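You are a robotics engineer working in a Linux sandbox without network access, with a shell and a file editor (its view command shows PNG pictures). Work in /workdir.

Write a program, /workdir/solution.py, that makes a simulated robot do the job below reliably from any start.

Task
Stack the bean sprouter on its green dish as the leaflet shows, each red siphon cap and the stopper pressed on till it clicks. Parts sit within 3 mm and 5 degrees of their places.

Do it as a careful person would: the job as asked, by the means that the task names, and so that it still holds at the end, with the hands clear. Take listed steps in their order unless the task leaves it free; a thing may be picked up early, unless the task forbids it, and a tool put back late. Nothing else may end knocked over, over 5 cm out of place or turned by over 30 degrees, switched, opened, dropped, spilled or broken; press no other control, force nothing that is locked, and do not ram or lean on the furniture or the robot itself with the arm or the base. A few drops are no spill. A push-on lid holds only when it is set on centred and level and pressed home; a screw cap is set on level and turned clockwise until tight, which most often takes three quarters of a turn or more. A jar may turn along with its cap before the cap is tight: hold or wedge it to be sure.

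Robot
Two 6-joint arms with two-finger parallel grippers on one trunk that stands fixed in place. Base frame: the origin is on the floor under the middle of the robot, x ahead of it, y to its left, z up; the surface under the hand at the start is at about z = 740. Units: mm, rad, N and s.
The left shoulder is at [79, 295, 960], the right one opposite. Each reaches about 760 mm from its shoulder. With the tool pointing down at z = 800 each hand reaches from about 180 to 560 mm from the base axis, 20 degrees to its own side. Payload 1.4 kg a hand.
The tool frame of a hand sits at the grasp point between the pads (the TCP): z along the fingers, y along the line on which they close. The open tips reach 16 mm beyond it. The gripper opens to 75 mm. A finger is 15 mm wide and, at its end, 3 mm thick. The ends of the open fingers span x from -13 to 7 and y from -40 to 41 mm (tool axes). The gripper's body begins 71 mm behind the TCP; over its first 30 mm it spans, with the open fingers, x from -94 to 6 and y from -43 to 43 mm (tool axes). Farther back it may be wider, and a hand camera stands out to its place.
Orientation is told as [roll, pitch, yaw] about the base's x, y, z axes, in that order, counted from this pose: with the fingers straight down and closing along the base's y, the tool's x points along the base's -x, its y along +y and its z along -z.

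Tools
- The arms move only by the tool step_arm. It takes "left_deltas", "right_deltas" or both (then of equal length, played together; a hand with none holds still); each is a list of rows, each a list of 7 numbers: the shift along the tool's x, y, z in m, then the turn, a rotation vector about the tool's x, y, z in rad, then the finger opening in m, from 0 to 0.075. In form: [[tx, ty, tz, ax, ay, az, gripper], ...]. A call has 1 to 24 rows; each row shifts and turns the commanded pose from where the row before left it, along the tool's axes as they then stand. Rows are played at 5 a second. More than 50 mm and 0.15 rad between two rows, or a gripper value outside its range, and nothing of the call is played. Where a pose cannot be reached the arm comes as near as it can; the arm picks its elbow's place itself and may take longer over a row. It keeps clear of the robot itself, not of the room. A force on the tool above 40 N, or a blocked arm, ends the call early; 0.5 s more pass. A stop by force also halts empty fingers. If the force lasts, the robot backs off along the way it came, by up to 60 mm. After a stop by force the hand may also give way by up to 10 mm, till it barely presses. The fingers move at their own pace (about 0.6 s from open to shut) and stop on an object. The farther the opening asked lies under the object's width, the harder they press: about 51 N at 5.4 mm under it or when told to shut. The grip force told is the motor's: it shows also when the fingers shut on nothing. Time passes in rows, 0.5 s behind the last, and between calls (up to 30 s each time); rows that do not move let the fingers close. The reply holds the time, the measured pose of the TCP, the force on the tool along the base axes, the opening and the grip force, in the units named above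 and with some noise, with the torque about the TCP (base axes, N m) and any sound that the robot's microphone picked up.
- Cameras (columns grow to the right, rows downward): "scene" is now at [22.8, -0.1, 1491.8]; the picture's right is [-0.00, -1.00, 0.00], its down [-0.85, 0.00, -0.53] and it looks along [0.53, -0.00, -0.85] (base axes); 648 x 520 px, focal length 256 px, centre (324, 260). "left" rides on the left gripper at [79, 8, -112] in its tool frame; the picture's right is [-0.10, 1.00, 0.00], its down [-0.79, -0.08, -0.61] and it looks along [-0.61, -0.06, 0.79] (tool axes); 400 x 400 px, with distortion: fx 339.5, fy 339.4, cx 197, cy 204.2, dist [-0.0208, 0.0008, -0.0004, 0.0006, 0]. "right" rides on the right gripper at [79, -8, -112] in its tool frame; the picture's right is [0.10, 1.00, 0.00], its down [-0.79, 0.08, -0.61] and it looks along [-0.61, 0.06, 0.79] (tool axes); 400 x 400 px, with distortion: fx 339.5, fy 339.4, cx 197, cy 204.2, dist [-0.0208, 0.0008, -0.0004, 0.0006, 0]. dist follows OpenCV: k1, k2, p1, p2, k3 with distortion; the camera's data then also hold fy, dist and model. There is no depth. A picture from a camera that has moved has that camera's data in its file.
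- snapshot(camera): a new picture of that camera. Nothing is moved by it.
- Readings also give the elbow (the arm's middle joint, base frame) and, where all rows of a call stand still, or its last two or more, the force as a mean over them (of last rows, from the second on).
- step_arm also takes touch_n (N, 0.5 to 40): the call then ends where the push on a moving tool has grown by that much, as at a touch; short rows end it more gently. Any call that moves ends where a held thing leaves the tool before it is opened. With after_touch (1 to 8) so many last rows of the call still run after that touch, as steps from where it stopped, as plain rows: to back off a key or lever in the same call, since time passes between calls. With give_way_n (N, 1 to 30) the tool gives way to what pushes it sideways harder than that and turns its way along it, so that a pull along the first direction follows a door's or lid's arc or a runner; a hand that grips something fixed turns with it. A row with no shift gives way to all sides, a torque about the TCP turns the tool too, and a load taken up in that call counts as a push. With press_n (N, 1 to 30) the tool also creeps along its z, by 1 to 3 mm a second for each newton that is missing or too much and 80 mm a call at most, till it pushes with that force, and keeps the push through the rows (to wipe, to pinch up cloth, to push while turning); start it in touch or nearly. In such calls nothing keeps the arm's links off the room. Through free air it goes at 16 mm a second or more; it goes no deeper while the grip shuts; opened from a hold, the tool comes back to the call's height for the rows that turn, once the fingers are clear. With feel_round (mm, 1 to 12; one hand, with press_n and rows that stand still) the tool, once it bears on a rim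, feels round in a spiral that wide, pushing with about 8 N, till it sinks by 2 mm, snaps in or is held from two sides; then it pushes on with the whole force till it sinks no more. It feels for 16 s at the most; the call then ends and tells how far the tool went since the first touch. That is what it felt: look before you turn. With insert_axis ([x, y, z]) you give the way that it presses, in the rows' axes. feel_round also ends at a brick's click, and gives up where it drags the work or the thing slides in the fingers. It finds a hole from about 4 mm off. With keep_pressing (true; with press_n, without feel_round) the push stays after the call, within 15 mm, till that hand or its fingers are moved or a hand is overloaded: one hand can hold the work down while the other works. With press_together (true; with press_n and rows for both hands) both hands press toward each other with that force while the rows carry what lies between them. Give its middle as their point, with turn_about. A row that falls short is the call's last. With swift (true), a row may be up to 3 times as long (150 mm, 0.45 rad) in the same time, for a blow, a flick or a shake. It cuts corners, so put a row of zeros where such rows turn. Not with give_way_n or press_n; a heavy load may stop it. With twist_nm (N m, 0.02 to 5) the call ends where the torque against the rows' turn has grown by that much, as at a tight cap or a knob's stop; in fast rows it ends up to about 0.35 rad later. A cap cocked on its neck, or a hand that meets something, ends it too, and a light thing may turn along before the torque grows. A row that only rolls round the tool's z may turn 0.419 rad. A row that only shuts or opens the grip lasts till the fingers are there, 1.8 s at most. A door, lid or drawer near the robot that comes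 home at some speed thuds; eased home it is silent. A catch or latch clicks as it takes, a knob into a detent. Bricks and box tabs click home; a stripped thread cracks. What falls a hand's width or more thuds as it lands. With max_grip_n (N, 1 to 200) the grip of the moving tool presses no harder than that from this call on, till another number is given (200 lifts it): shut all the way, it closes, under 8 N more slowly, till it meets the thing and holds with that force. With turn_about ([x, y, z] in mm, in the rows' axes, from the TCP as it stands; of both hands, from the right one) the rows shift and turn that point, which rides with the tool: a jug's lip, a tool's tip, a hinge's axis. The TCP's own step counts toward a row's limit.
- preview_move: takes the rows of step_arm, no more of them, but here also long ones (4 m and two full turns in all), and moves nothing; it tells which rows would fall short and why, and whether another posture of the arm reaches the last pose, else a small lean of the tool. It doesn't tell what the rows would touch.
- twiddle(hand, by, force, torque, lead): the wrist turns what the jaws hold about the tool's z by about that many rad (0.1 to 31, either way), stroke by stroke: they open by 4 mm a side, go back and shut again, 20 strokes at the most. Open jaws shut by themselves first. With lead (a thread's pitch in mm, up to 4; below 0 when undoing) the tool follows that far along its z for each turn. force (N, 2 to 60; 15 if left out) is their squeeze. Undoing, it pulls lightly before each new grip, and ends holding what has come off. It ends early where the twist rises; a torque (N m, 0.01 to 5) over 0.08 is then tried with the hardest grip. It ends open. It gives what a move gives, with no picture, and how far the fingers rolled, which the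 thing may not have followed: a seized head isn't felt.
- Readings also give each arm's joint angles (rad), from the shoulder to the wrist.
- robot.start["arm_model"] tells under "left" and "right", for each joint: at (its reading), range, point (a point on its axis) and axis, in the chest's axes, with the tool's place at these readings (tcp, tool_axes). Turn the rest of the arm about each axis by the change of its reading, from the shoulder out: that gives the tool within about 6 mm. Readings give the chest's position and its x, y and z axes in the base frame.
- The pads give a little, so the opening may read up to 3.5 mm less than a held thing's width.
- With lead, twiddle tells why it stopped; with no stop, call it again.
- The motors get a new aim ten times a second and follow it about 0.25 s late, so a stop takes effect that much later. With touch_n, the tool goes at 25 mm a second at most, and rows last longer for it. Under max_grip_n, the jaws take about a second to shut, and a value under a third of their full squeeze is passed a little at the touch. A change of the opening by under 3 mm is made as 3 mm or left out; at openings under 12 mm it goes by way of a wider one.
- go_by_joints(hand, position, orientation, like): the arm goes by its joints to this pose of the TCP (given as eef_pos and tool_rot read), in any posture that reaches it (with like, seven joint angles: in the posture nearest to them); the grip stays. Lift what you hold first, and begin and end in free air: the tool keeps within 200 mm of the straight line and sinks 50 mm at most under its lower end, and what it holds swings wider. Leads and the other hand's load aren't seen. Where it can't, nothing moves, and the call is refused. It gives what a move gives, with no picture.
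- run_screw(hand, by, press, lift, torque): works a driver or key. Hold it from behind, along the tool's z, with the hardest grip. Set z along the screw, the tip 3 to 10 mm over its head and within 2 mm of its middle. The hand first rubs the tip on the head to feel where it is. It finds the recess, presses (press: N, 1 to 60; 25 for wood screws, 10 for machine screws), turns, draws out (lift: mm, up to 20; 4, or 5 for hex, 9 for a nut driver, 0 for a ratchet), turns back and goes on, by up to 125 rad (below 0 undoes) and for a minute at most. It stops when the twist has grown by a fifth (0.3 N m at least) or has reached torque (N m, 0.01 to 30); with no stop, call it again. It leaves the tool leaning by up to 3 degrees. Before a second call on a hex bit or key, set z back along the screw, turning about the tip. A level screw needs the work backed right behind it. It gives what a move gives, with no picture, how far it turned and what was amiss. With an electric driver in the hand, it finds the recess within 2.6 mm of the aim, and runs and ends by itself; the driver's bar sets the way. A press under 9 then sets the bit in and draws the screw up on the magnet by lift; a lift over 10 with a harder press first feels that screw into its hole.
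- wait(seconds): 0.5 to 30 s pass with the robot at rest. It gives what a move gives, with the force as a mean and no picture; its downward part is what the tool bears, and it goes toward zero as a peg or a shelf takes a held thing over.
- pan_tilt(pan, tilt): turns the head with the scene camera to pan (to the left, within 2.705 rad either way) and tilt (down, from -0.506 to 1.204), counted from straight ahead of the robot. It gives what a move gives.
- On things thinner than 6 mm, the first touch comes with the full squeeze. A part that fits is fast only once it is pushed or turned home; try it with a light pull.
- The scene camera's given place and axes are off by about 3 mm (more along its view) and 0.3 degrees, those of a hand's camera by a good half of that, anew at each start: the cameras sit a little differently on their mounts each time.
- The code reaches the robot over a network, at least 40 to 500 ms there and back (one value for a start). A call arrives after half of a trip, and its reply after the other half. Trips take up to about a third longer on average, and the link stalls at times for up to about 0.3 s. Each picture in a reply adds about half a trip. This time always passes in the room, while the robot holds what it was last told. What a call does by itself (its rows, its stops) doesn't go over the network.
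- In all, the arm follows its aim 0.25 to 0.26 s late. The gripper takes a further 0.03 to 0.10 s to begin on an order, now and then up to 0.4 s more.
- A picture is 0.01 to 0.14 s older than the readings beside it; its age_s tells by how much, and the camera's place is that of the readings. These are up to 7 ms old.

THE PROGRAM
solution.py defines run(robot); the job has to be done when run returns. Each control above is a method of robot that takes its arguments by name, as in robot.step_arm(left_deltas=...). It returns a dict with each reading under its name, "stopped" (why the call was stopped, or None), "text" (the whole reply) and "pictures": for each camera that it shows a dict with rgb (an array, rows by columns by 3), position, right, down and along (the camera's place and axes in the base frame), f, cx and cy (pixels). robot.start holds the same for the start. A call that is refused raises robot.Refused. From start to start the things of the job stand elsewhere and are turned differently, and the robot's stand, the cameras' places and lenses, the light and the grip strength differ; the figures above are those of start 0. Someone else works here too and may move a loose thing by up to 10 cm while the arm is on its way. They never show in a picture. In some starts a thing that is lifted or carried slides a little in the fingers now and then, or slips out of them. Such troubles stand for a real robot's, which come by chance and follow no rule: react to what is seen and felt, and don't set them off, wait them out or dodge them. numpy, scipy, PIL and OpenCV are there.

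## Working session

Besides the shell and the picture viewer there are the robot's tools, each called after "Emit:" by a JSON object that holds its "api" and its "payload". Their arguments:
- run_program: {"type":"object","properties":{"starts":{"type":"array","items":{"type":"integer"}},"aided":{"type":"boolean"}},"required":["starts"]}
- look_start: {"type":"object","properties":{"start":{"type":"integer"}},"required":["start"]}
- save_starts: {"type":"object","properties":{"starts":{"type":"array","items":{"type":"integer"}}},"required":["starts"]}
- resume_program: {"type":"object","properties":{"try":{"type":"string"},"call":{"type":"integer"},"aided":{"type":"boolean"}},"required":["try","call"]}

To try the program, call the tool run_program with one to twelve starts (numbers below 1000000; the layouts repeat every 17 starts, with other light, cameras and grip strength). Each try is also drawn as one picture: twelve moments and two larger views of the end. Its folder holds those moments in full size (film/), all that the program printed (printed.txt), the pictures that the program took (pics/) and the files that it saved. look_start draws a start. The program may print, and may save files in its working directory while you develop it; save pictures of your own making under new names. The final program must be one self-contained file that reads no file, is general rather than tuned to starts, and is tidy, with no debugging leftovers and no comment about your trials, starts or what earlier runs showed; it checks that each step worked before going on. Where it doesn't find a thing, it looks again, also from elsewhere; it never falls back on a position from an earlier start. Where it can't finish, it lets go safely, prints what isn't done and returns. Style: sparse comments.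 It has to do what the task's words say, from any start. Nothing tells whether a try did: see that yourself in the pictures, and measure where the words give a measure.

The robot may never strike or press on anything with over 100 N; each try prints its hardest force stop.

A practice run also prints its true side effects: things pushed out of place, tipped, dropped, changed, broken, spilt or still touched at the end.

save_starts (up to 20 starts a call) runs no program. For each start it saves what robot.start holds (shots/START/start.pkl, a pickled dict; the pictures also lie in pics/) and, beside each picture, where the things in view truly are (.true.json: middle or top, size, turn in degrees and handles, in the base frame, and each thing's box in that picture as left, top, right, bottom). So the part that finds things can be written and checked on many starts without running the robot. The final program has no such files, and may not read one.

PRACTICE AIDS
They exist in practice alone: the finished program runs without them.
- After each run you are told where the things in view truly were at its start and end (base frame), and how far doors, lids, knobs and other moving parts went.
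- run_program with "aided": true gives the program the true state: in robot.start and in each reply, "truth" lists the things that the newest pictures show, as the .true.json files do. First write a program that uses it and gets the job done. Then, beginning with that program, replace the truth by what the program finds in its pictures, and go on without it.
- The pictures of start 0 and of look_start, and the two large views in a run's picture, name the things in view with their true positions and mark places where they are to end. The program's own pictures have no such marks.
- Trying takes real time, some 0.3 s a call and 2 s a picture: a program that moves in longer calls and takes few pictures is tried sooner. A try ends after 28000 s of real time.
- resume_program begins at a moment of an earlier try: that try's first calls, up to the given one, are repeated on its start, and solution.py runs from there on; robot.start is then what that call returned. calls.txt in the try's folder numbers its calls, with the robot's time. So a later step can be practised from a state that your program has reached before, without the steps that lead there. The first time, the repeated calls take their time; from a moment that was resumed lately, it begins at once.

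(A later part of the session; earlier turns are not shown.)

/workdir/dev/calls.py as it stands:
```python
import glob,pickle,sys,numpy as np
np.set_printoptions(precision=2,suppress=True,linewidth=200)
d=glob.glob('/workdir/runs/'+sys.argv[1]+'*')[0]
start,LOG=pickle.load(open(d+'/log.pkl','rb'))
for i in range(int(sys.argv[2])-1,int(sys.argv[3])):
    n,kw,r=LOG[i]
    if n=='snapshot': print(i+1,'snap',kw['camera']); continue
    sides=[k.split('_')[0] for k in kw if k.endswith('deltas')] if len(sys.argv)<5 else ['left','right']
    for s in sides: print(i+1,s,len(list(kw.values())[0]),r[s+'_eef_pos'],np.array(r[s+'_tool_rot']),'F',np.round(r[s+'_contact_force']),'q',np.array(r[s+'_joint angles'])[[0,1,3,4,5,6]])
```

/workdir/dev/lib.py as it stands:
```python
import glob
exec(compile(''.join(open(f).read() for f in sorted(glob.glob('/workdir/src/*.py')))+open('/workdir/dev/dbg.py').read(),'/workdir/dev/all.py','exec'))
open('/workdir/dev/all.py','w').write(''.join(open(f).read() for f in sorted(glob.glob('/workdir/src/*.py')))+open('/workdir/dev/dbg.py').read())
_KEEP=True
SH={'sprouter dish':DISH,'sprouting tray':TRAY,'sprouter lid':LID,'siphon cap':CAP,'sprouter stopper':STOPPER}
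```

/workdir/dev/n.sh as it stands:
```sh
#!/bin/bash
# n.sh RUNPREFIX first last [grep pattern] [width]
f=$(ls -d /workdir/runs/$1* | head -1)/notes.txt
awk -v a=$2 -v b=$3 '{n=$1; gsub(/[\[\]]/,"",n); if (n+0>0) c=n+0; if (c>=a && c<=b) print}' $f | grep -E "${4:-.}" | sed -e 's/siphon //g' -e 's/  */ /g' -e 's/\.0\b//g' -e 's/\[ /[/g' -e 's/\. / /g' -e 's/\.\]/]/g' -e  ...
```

Emit:
{"api": "run_program", "payload": {"starts": [103,104,106,109,110], "aided": true}}

```text
start 103: the program ran to its end; ended at 1347 s after 595 calls; force stops 0; side effects: none; picture: runs/028_start103/film.png
truly, at the start (base frame, mm): sprouter dish middle [540.0, -38.0, 760.0], turned 81.0 degrees; sprouting tray middle [310.0, 171.0, 762.0], turned -78.0 degrees; sprouting tray middle [530.0, 203.0, 762.0], turned 81.0 degrees; sprouting tray middle [579.0, -238.0, 762.0], turned 16.0 degrees; sprouter lid middle [342.0, -198.0, 753.0], turned -84.0 degrees; siphon cap middle [339.0, -89.0, 751.0], turned -102.0 degrees; siphon cap middle [332.0, 57.0, 751.0], turned 108.0 degrees; siphon cap middle [355.0, -308.0, 751.0], turned -38.0 degrees; sprouter stopper middle [386.0, -53.0, 752.0], turned -134.0 degrees; squeezer strainer middle [340.0, -450.0, 754.0], turned -90.0 degrees; squeezer cover middle [530.0, -460.0, 777.0], turned -90.0 degrees; squeezer jug middle [430.0, -570.0, 774.0], turned -90.0 degrees
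truly, at the end (base frame, mm): sprouter dish middle [439.0, -6.0, 760.0], turned 91.0 degrees; sprouting tray middle [439.0, -6.0, 795.0], turned -80.0 degrees; sprouting tray middle [437.0, -6.0, 832.0], turned 64.0 degrees; sprouting tray middle [436.0, -5.0, 869.0], turned 46.0 degrees; sprouter lid middle [437.0, -5.0, 897.0], turned -81.0 degrees; lemon cone middle [310.0, -560.0, 765.0], turned -90.0 degrees; squeezer strainer middle [340.0, -450.0, 754.0], turned -90.0 degrees; lime cone middle [310.0, -650.0, 757.0], turned -90.0 degrees; squeezer jug middle [430.0, -570.0, 774.0], turned -90.0 degrees; squeezer cover middle [530.0, -460.0, 777.0], turned -90.0 degrees
Not done: stopper - the stopper does not stand as expected
[194] DROP siphon cap; [326] DROP lid; [369] the stopper does not stand as expected; [397] the stopper does not stand as expected; [437] DROP stopper; [442] LOOK AROUND ['stopper']; [451] no stopper is in sight and in reach; [452] LOOK AROUND ['stopper']; [464] the stopper does not stand as expected; [467] LOOK AROUND ['stopper']; [474] no stopper is in sight and in reach; [475] LOOK AROUND ['stop

start 104: the program ran to its end; ended at 1223 s after 601 calls; force stops 0; side effects: none; picture: runs/028_start104/film.png
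truly, at the start (base frame, mm): sprouter dish middle [510.0, 70.0, 760.0], turned -90.0 degrees; sprouting tray middle [397.0, 276.0, 762.0], turned -5.0 degrees; sprouting tray middle [607.0, 351.0, 762.0], turned 32.0 degrees; sprouting tray middle [634.0, -119.0, 762.0], turned -59.0 degrees; sprouter lid middle [425.0, -168.0, 753.0], turned -179.0 degrees; siphon cap middle [622.0, 84.0, 751.0], turned -59.0 degrees; siphon cap middle [529.0, 217.0, 751.0], turned -1.0 degrees; siphon cap middle [699.0, 181.0, 751.0], turned 168.0 degrees; sprouter stopper middle [300.0, 100.0, 752.0], turned 57.0 degrees; squeezer strainer middle [390.0, -350.0, 754.0], turned -90.0 degrees
truly, at the end (base frame, mm): sprouter dish middle [410.0, 2.0, 760.0], turned -95.0 degrees; sprouting tray middle [409.0, 2.0, 795.0], turned -20.0 degrees; sprouting tray middle [409.0, 3.0, 832.0], turned -16.0 degrees; sprouting tray middle [410.0, 3.0, 869.0], turned -11.0 degrees; sprouter lid middle [409.0, 2.0, 897.0], turned -156.0 degrees; sprouter stopper middle [409.0, 2.0, 912.0], turned -13.0 degrees; lemon cone middle [360.0, -460.0, 765.0], turned -90.0 degrees; lime cone middle [360.0, -550.0, 757.0], turned -90.0 degrees; squeezer strainer middle [390.0, -350.0, 754.0], turned -90.0 degrees; squeezer jug middle [480.0, -470.0, 774.0], turned -90.0 degrees; squeezer cover middle [580.0, -360.0, 777.0], turned -90.0 degrees
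[54] DROP tray; [59] LOOK AROUND ['tray']; [122] DROP siphon cap; [127] LOOK AROUND ['siphon cap']; [353] DROP lid; [414] DROP stopper; [421] the stopper does not stand as expected; [450] the stopper does not stand as expected; [477] the stopper does not stand as expected

start 106: the program ran to its end; ended at 1123 s after 618 calls; force stops 0; side effects: none; picture: runs/028_start106/film.png
truly, at the start (base frame, mm): sprouter dish middle [636.0, 54.0, 760.0], turned 86.0 degrees; sprouting tray middle [441.0, 295.0, 762.0], turned 139.0 degrees; sprouting tray middle [655.0, 274.0, 762.0], turned -123.0 degrees; sprouting tray middle [675.0, -137.0, 762.0], turned 14.0 degrees; sprouter lid middle [493.0, -154.0, 753.0], turned 172.0 degrees; siphon cap middle [410.0, 13.0, 751.0], turned -157.0 degrees; siphon cap middle [438.0, 129.0, 751.0], turned 142.0 degrees; siphon cap middle [390.0, 81.0, 751.0], turned -114.0 degrees; sprouter stopper middle [474.0, 12.0, 752.0], turned -110.0 degrees; squeezer strainer middle [440.0, -350.0, 754.0], turned -90.0 degrees; lemon cone middle [410.0, -460.0, 765.0], turned -90.0 degrees; squeezer cover middle [630.0, -360.0, 777.0], turned -90.0 degrees
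truly, at the end (base frame, mm): sprouter dish middle [488.0, -1.0, 760.0], turned 48.0 degrees; sprouting tray middle [488.0, 0.0, 795.0], turned 118.0 degrees; sprouting tray middle [488.0, 1.0, 832.0], turned -165.0 degrees; sprouting tray middle [488.0, 2.0, 869.0], turned 68.0 degrees; sprouter lid middle [488.0, 0.0, 897.0], turned -166.0 degrees; sprouter stopper middle [488.0, 0.0, 912.0], turned -113.0 degrees; lemon cone middle [410.0, -460.0, 765.0], turned -90.0 degrees; lime cone middle [410.0, -550.0, 757.0], turned -90.0 degrees; squeezer strainer middle [440.0, -350.0, 754.0], turned -90.0 degrees; squeezer jug middle [530.0, -470.0, 774.0], turned -90.0 degrees
[141] DROP siphon cap; [146] LOOK AROUND ['siphon cap']; [174] the siphon cap does not stand as expected; [401] DROP lid

start 109: the program ran to its end; ended at 956 s after 510 calls; force stops 0; side effects: none; picture: runs/028_start109/film.png
truly, at the start (base frame, mm): sprouter dish middle [598.0, -52.0, 760.0], turned 26.0 degrees; sprouting tray middle [417.0, 121.0, 762.0], turned 91.0 degrees; sprouting tray middle [610.0, 233.0, 762.0], turned 75.0 degrees; sprouting tray middle [589.0, -241.0, 762.0], turned -177.0 degrees; sprouter lid middle [425.0, -307.0, 753.0], turned 12.0 degrees; siphon cap middle [468.0, 4.0, 751.0], turned 100.0 degrees; siphon cap middle [468.0, -157.0, 751.0], turned 168.0 degrees; siphon cap middle [389.0, -50.0, 751.0], turned 136.0 degrees; sprouter stopper middle [461.0, -64.0, 752.0], turned 85.0 degrees; squeezer strainer middle [440.0, -450.0, 754.0], turned -90.0 degrees; lemon cone middle [410.0, -560.0, 765.0], turned -90.0 degrees; squeezer cover middle [630.0, -460.0, 777.0], turned -90.0 degrees; squeezer jug middle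 [530.0, -570.0, 774.0], turned -90.0 degrees
truly, at the end (base frame, mm): sprouter dish middle [507.0, -19.0, 760.0], turned 44.0 degrees; sprouting tray middle [505.0, -20.0, 832.0], turned 89.0 degrees; sprouting tray middle [506.0, -19.0, 869.0], turned 50.0 degrees; sprouting tray middle [506.0, -19.0, 795.0], turned -154.0 degrees; sprouter lid middle [506.0, -18.0, 897.0], turned 46.0 degrees; sprouter stopper middle [506.0, -18.0, 912.0], turned 85.0 degrees; lemon cone middle [410.0, -560.0, 765.0], turned -90.0 degrees; squeezer strainer middle [440.0, -450.0, 754.0], turned -90.0 degrees; lime cone middle [410.0, -650.0, 757.0], turned -90.0 degrees; squeezer jug middle [530.0, -570.0, 774.0], turned -90.0 degrees; squeezer cover middle [630.0, -460.0, 777.0], turned -90.0 degrees
[142] DROP siphon cap; [147] LOOK AROUND ['siphon cap']; [358] DROP lid; [363] LOOK AROUND ['lid']; [430] DROP stopper

start 110: the program crashed; ended at 656 s after 319 calls; force stops 0; side effects: sprouter lid is still touched; picture: runs/028_start110/film.png
truly, at the start (base frame, mm): sprouter dish middle [547.0, 52.0, 760.0], turned -67.0 degrees; sprouting tray middle [302.0, 242.0, 762.0], turned -5.0 degrees; sprouting tray middle [524.0, 246.0, 762.0], turned 26.0 degrees; sprouting tray middle [523.0, -254.0, 762.0], turned 92.0 degrees; sprouter lid middle [344.0, -228.0, 753.0], turned 73.0 degrees; siphon cap middle [300.0, -63.0, 751.0], turned -117.0 degrees; siphon cap middle [411.0, 123.0, 751.0], turned 31.0 degrees; siphon cap middle [341.0, 86.0, 751.0], turned 129.0 degrees; sprouter stopper middle [361.0, -23.0, 752.0], turned 164.0 degrees; squeezer strainer middle [340.0, -400.0, 754.0], turned -90.0 degrees; squeezer cover middle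 [530.0, -410.0, 777.0], turned -90.0 degrees; lemon cone middle [310.0, -510.0, 765.0], turned -90.0 degrees
truly, at the end (base frame, mm): sprouter dish middle [487.0, -6.0, 760.0], turned -88.0 degrees; sprouting tray middle [487.0, -6.0, 795.0], turned -7.0 degrees; sprouting tray middle [485.0, -5.0, 869.0], turned 6.0 degrees; sprouting tray middle [486.0, -5.0, 832.0], turned 118.0 degrees; sprouter lid middle [395.0, -249.0, 753.0], turned -133.0 degrees; siphon cap middle [485.0, -5.0, 866.0], turned -127.0 degrees; sprouter stopper middle [361.0, -23.0, 752.0], turned 164.0 degrees; squeezer strainer middle [340.0, -400.0, 754.0], turned -90.0 degrees; squeezer cover middle [530.0, -410.0, 777.0], turned -90.0 degrees; squeezer jug middle [430.0, -520.0, 774.0], turned -90.0 degrees; lemon cone middle [310.0, -510.0, 765.0], turned -90.0 degrees
Not done: lid, stopper - 0.07970000000000001 is not a number from 0 to 0.075
[88] DROP siphon cap; [301] DROP lid
Traceback (most recent call last):
  File "solution.py", line 1434, in run
    try: _run(_Rec(robot))
         ~~~~^^^^^^^^^^^^^
  File "solution.py", line 1347, in run
    job.withdraw()
    ~~~~~~~~~~~~^^
  File "solution.py", line 1338, in withdraw
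    self.park(arm)
    ~~~~~~~~~^^^^^
  File "solution.py", line 833, in park
    arm.travel(arm.rest, self.columns())
    ~~~~~~~~~~^^^^^^^^^^^^^^^^^^^^^^^^^^
  File "solution.py", line 1395, in _t
    _travel(self, goal, columns)
    ~~~~~~~^^^^^^^^^^^^^^^^^^^^^
  File "solution.py", line 699, in travel
    self.follow([*path, goal], 30 if self.held else 45, pause=2)
    ~~~~~~~~~~~^^^^^^^^^^^^^^^^^^^^^^^^^^^^^^^^^^^^^^^^^^^^^^^^^
  File "solution.py", line 619, in follow
    self.play(commands[1:] + commands[-1:] * pause)
    ~~~~~~~~~^^^^^^^^^^^^^^^^^^^^^^^^^^^^^^^^^^^^^^
  File "solution.py", line 1397, in _p
    if 'at' not in _DROP: return _play(self, commands)
                                 ~~~~~^^^^^^^^^^^^^^^^
  File "solution.py", line 591, in play
    reply = self.robot.step_arm(**{self.side + "_deltas": rows[first:first + 24]})
  File "solution.py", line 1418, in call
    try: r = getattr(s._r, name)(**kw)
             ~~~~~~~~~~~~~~~~~~~^^^^^^
Refused: 0.07970000000000001 is not a number from 0 to 0.075
```

```bash
cd /workdir && dev/n.sh 028_start110 300 320 '.' 170 | head -16; python3 dev/calls.py 028_start110 308 317; echo; dev/n.sh 028_start103 437 520 'PICK|seen|ODD|TEST|TROUBLE|PUT|down|grasp|on stack|try' 150; grep -h SHEAR runs/02[78]*/notes.txt | sed 's/  */ /g'
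```

```text
[300] sees left tray [482.2 -7.4 845.7] tilt[0.4 -0.5] m0.72 [-0.8 1.3 -0] [-0.6 7.1 -1.7]
[301] TEST DROP lid [474 -42.5 918.1] tilt[-0.2 -0.1] m0.96
[301] TROUBLE DROP lid
[306] ODD lid [392, -250, 753] z740 t180
[306] survey dish [485.8 -2.9 740] m0.98 | lid [396.2 -251.1 740] m0.96 stopper [364 -20 740] m1.00 146
[306] PICK lid [396.2 -251.1 740] m0.96 right [0 30 0] 1.54
[308] seen lid [394.9 -251.3 744.1] tilt[-2.1 -0.3] m0.64 lid 392 -250 740 t180
[310] seen lid [393.7 -250.7 744.7] tilt[-3.2 -0.4] m0.62 lid 392 -250 740 t180
[316] at grasp [3.7 0.3 1.5] gap 55.70 lag [11 0.5 7.2]
[318] REFUSED 0.07970000000000001 is not a number from 0 to 0.075
[319] REFUSED 0.07970000000000001 is not a number from 0 to 0.075
[319] Traceback (most recent call last):
 File "solution.py", line 1434, in run
 try: _run(_Rec(robot))
 ~~~~^^^^^^^^^^^^^
 File "solution.py", line 1347, in run
308 snap right
309 right 6 [384.5, -253.0, 816.9] [ 0.01 -0.53  0.14] F [-3.  1.  0.] q [0.14 0.16 2.41 0.04 1.57 0.  ]
310 snap right
311 right 2 [391.5, -251.2, 814.2] [ 0.01 -0.56  0.14] F [-0.  0.  1.] q [ 0.14  0.18  2.42 -0.01  1.57  0.  ]
312 right 6 [392.6, -250.6, 778.8] [ 0.01 -0.56  0.14] F [-1. -1.  1.] q [ 0.14  0.31  2.46 -0.18  1.57  0.  ]
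313 right 2 [393.7, -250.3, 778.5] [ 0.01 -0.56  0.14] F [ 0. -1.  2.] q [ 0.15  0.31  2.46 -0.19  1.57  0.01]
314 right 2 [394.7, -249.6, 778.2] [ 0.01 -0.57  0.14] F [-1. -1.  3.] q [ 0.15  0.31  2.46 -0.21  1.57  0.01]
315 right 2 [394.9, -249.8, 777.9] [ 0.01 -0.58  0.14] F [1. 0. 4.] q [ 0.15  0.31  2.47 -0.23  1.57  0.01]
316 right 2 [395.1, -249.9, 777.8] [ 0.01 -0.59  0.14] F [0. 0. 4.] q [ 0.15  0.31  2.48 -0.24  1.57  0.01]
317 right 4 [396.0, -250.3, 778.5] [ 0.01 -0.6   0.14] F [ 2.  0. -1.] q [ 0.14  0.31  2.48 -0.25  1.57  0.01]

[437] TEST DROP stopper [444.7 -23.6 939] tilt[0.1 -0.5] m0.88
[437] TROUBLE DROP stopper
[442] ODD stopper [560, -8, 753] z735 t90
[445] on stack
[449] try stopper [570 2 740] m0.85 stopper [581.1 -3.3 749.6] tilt[-50.3 26.6] m0.66
[449] try stopper [682 212 740] m0.80 False
[451] TROUBLE no stopper is in sight and in reach
[452] ODD stopper [560, -8, 753] z735 t90
[455] on stack
[459] try stopper [568 0 740] m0.82 stopper [570.1 2.7 732.8] tilt[-0 0] m0.56
[459] try stopper [682 210 740] m0.80 False
[461] PICK stopper [563.8 6.6 740] tilt[-0 0] m0.56 left [-50 45 0] 12.56
[464] seen stopper [544.4 -8 752.7] tilt[56.6 -9.1] m0.90 
[464] TROUBLE the stopper does not stand as expected
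[467] ODD stopper [560, -8, 753] z735 t90
[470] on stack
[472] try stopper [344 -438 740] m0.73 stopper [338.6 -434.3 757.6] tilt[-28 -49.9] m0.67
[474] TROUBLE no stopper is in sight and in reach
[475] ODD stopper [560, -8, 753] z735 t90
[478] on stack
[482] try stopper [568 0 740] m0.84 stopper [570.6 2.5 732.5] tilt[-0 0] m0.57
[482] try stopper [682 214 740] m0.80 False
[484] PICK stopper [564 6.6 740] tilt[-0 0] m0.57 left [-50 45 0] 15.35
[487] seen stopper [544.3 -7.9 752.6] tilt[56.5 -9.4] m0.88 
[487] TROUBLE the stopper does not stand as expected
[490] ODD stopper [560, -8, 753] z735 t90
[493] on stack
[497] try stopper [568 0 740] m0.83 stopper [570.3 2.2 732.4] tilt[-0 0] m0.53
[497] try stopper [682 212 740] m0.80 stopper [687.7 217.2 742.9] tilt[-0 0] m0.44
[499] try stopper [678 -10 740] m0.70 stopper [673 -10 746] tilt[42.9 -0.2] m0.62
[500] TROUBLE no stopper is in sight and in reach
[501] ODD stopper [560, -8, 753] z735 t90
[504] on stack
[508] try stopper [568 0 740] m0.86 stopper [581.4 -3.3 749.7] tilt[-49.7 27.8] m0.68
[508] try stopper [682 214 740] m0.80 False
[510] TROUBLE no stopper is in sight and in reach
[511] ODD stopper [560, -8, 753] z735 t90
[514] on stack
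[518] try stopper [570 0 740] m0.83 stopper [583 -3.9 748.4] tilt[-49.6 28] m0.68
[518] try stopper [682 214 740] m0.80 False
[520] TROUBLE no stopper is in sight and in reach
[427] SHEAR [-2.8 -1.1] [-1.9 -0.5] [-1. 0.1] dish 479 10 740 t0 ; stopper 476 10 900 t0
[461] SHEAR [ 1.4 -0.5] [ 0.3 -0.7] [-0.7 0.2] dish 479 10 740 t0 ; stopper 480 10 900 t0
[390] SHEAR [-3.1 1.3] [-2.2 1.1] [-0.7 0.5] dish 448 -15 740 t0 ; stopper 445 -13 900 t0
[412] SHEAR [ 0.6 -0.2] [-0.1 -0.3] [-0.4 0.3] dish 448 -15 740 t0 ; stopper 448 -14 900 t0
[544] SHEAR [-1.8 -1.3] [-1.6 -0.4] [-0.9 0.4] dish 410 2 740 t0 ; stopper 408 1 900 t0
[576] SHEAR [2. 0.7] [1. 0.5] [-0.2 0.6] dish 410 2 740 t0 ; stopper 411 3 900 t0
[597] SHEAR [-0.1 -0.4] [ 0.1 -0. ] [-0.5 0.5] dish 410 2 740 t0 ; stopper 409 2 900 t0
[482] SHEAR [-2. -0.9] [-2.1 0.4] [-1.1 -0.1] dish 487 -1 740 t0 ; stopper 485 -1 900 t0
[516] SHEAR [1.2 1.8] [0.1 1.4] [-0.6 0.5] dish 487 -1 740 t0 ; stopper 487 2 900 t0
[551] SHEAR [-1.5 -0. ] [-1.4 1.2] [-0.6 0.7] dish 487 -1 740 t0 ; stopper 486 0 900 t0
[586] SHEAR [1.8 3.2] [1. 2.] [0.1 0.8] dish 488 -1 740 t0 ; stopper 490 3 900 t0
[479] SHEAR [ 0.5 -2.8] [-0.2 -2.2] [-0.4 -1. ] dish 507 -19 740 t0 ; stopper 506 -22 900 t0
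[506] SHEAR [-0.2 1.5] [-0.1 0.6] [-0.3 -0.5] dish 507 -19 740 t0 ; stopper 506 -18 900 t0
```

```bash
cd /workdir && dev/n.sh 028_start106 482 620 'shear|SHEAR' 170;  dev/n.sh 028_start104 544 620 'shear|SHEAR' 170; dev/n.sh 028_start109 479 620 'shear|SHEAR' 170; python3 dev/replay.py 028_start106 560 580 1.5 3
```

```text
[482] SHEAR [-2 -0.9] [-2.1 0.4] [-1.1 -0.1] dish 487 -1 740 t0 ; stopper 485 -1 900 t0
[496] shear [-3.8 0.8 0] lag [0.1 -0.1 1.9] dish 487 -1 740 t0 ; stopper 484 2 900 t0
[498] shear [-3.9 0.7 0] lag [-1.7 -0.5 1.8] dish 487 -1 740 t0 ; stopper 484 2 900 t0
[500] shear [-2.5 1.4 0] lag [-1.9 -0.2 1.8] dish 487 -1 740 t0 ; stopper 485 2 900 t0
[502] shear [-1.4 1.4 0] lag [-2.7 0.6 1.7] dish 487 -1 740 t0 ; stopper 486 2 900 t0
[504] shear [-0.8 1 0] lag [-2.7 1 1.5] dish 487 -1 740 t0 ; stopper 487 2 900 t0
[506] shear [-0.4 0.8 0] lag [-2.9 1.5 1.5] dish 487 -1 740 t0 ; stopper 487 2 900 t0
[508] shear [-0.4 0.7 0] lag [-3.2 2.2 1.6] dish 487 -1 740 t0 ; stopper 487 2 900 t0
[516] SHEAR [1.2 1.8] [0.1 1.4] [-0.6 0.5] dish 487 -1 740 t0 ; stopper 487 2 900 t0
[529] shear [-0 2.8 0] lag [0.1 0 1.9] dish 487 -1 740 t0 ; stopper 486 3 900 t0
[531] shear [-0.1 2.8 0] lag [0.5 0.5 2] dish 487 -1 740 t0 ; stopper 485 3 900 t0
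[533] shear [-0.4 2.6 0] lag [0.7 1.8 1.7] dish 487 -1 740 t0 ; stopper 485 3 900 t0
[535] shear [-1 2.4 0] lag [0.1 2.6 1.5] dish 487 -1 740 t0 ; stopper 485 3 900 t0
[537] shear [-0.9 2 0] lag [-0.1 3.5 1.5] dish 487 -1 740 t0 ; stopper 485 2 900 t0
[539] shear [-0.7 1.3 0] lag [-0.5 4 1.9] dish 487 -1 740 t0 ; stopper 485 2 900 t0
[541] shear [-0.7 1.2 0] lag [-1.2 5 1.5] dish 487 -1 740 t0 ; stopper 485 1 900 t0
[543] shear [-0.2 0.6 0] lag [-1 4.8 1.4] dish 487 -1 740 t0 ; stopper 486 0 900 t0
[551] SHEAR [-1.5 -0] [-1.4 1.2] [-0.6 0.7] dish 487 -1 740 t0 ; stopper 486 0 900 t0
[563] shear [3.2 2.2 0] lag [-1.3 -2.1 1.2] dish 488 -1 740 t0 ; stopper 490 3 900 t0
[565] shear [3.2 2.1 0] lag [0.3 -0.8 1.1] dish 488 -1 740 t0 ; stopper 490 3 900 t0
[567] shear [3.1 2.2 0] lag [1.1 -0.3 0.1] dish 488 -1 740 t0 ; stopper 490 3 900 t0
[569] shear [3.2 2 0] lag [0.3 -0.7 -2] dish 488 -1 740 t0 ; stopper 490 3 900 t0
[571] shear [3.2 2 0] lag [0.1 -0.8 -2.1] dish 488 -1 740 t0 ; stopper 490 3 900 t0
[573] shear [3.3 2 0] lag [-0.6 -1.5 -2.4] dish 488 -1 740 t0 ; stopper 490 3 900 t0
[575] shear [3.2 2 0] lag [-0.6 -1.4 -2.2] dish 488 -1 740 t0 ; stopper 490 3 900 t0
[577] shear [3.2 1.9 0] lag [-0.2 -1.4 -2.6] dish 488 -1 740 t0 ; stopper 490 3 900 t0
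[586] SHEAR [1.8 3.2] [1 2] [0.1 0.8] dish 488 -1 740 t0 ; stopper 490 3 900 t0
[598] shear [0.2 3.6 0] lag [0.2 -0.5 2] dish 488 -1 740 t0 ; stopper 489 4 900 t0
[600] shear [0 3.8 0] lag [0.5 0.9 1.5] dish 488 -1 740 t0 ; stopper 488 4 900 t0
[602] shear [-0 3.1 0] lag [0.1 2.8 2.3] dish 488 -1 740 t0 ; stopper 488 4 900 t0
[604] shear [-0.5 2.2 0] lag [0 3.3 1.9] dish 488 -1 740 t0 ; stopper 488 3 900 t0
[606] shear [-1.1 1.4 0] lag [-0.6 3.1 1.3] dish 488 -1 740 t0 ; stopper 487 1 900 t0
[608] shear [-1.1 1.4 0] lag [-1.3 3.9 1.2] dish 488 -1 740 t0 ; stopper 487 1 900 t0
[610] shear [-0.8 0.9 0] lag [-1.5 4.4 1.6] dish 488 -1 740 t0 ; stopper 488 1 900 t0
[612] shear [-0.5 0.7 0] lag [-2.1 4.7 1.5] dish 488 -1 740 t0 ; stopper 488 0 900 t0
[544] SHEAR [-1.8 -1.3] [-1.6 -0.4] [-0.9 0.4] dish 410 2 740 t0 ; stopper 408 1 900 t0
[558] shear [-2.8 -2.2 0] lag [1.1 0.4 2] dish 410 2 740 t0 ; stopper 408 1 900 t0
[560] shear [-2.8 -2.2 0] lag [0.1 -0 2] dish 410 2 740 t0 ; stopper 408 1 900 t0
[562] shear [-1.7 -0.8 0] lag [-0.2 0.5 1.9] dish 410 2 740 t0 ; stopper 409 2 900 t0
[564] shear [-1.5 -0.7 0] lag [-1.1 0.1 1.9] dish 410 2 740 t0 ; stopper 410 2 900 t0
[566] shear [-1.2 -0.6 0] lag [-2 -0.4 1.8] dish 410 2 740 t0 ; stopper 410 2 900 t0
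[568] shear [-0 0.3 0] lag [-1.3 -0.1 1.8] dish 410 2 740 t0 ; stopper 411 3 900 t0
[576] SHEAR [2 0.7] [1 0.5] [-0.2 0.6] dish 410 2 740 t0 ; stopper 411 3 900 t0
[587] shear [0.6 0.1 0] lag [0.4 0.2 1.9] dish 410 2 740 t0 ; stopper 409 2 900 t0
[589] shear [0.6 0.2 0] lag [1 0.2 2] dish 410 2 740 t0 ; stopper 409 2 900 t0
[597] SHEAR [-0.1 -0.4] [0.1 -0] [-0.5 0.5] dish 410 2 740 t0 ; stopper 409 2 900 t0
[479] SHEAR [0.5 -2.8] [-0.2 -2.2] [-0.4 -1] dish 507 -19 740 t0 ; stopper 506 -22 900 t0
[490] shear [1 -3.6 0] lag [-0.4 1.3 2.2] dish 507 -19 740 t0 ; stopper 507 -21 900 t0
[492] shear [1.1 -3.5 0] lag [-0.5 0.1 1.8] dish 507 -19 740 t0 ; stopper 507 -21 900 t0
[494] shear [0.5 -2.5 0] lag [-0.4 -0.9 1.9] dish 507 -19 740 t0 ; stopper 506 -20 900 t0
[496] shear [0 -1.7 0] lag [-0.7 -1.8 1.9] dish 507 -19 740 t0 ; stopper 506 -19 900 t0
[498] shear [0 0.1 0] lag [-0.6 -1.1 1.9] dish 507 -19 740 t0 ; stopper 506 -17 900 t0
[506] SHEAR [-0.2 1.5] [-0.1 0.6] [-0.3 -0.5] dish 507 -19 740 t0 ; stopper 506 -18 900 t0
```

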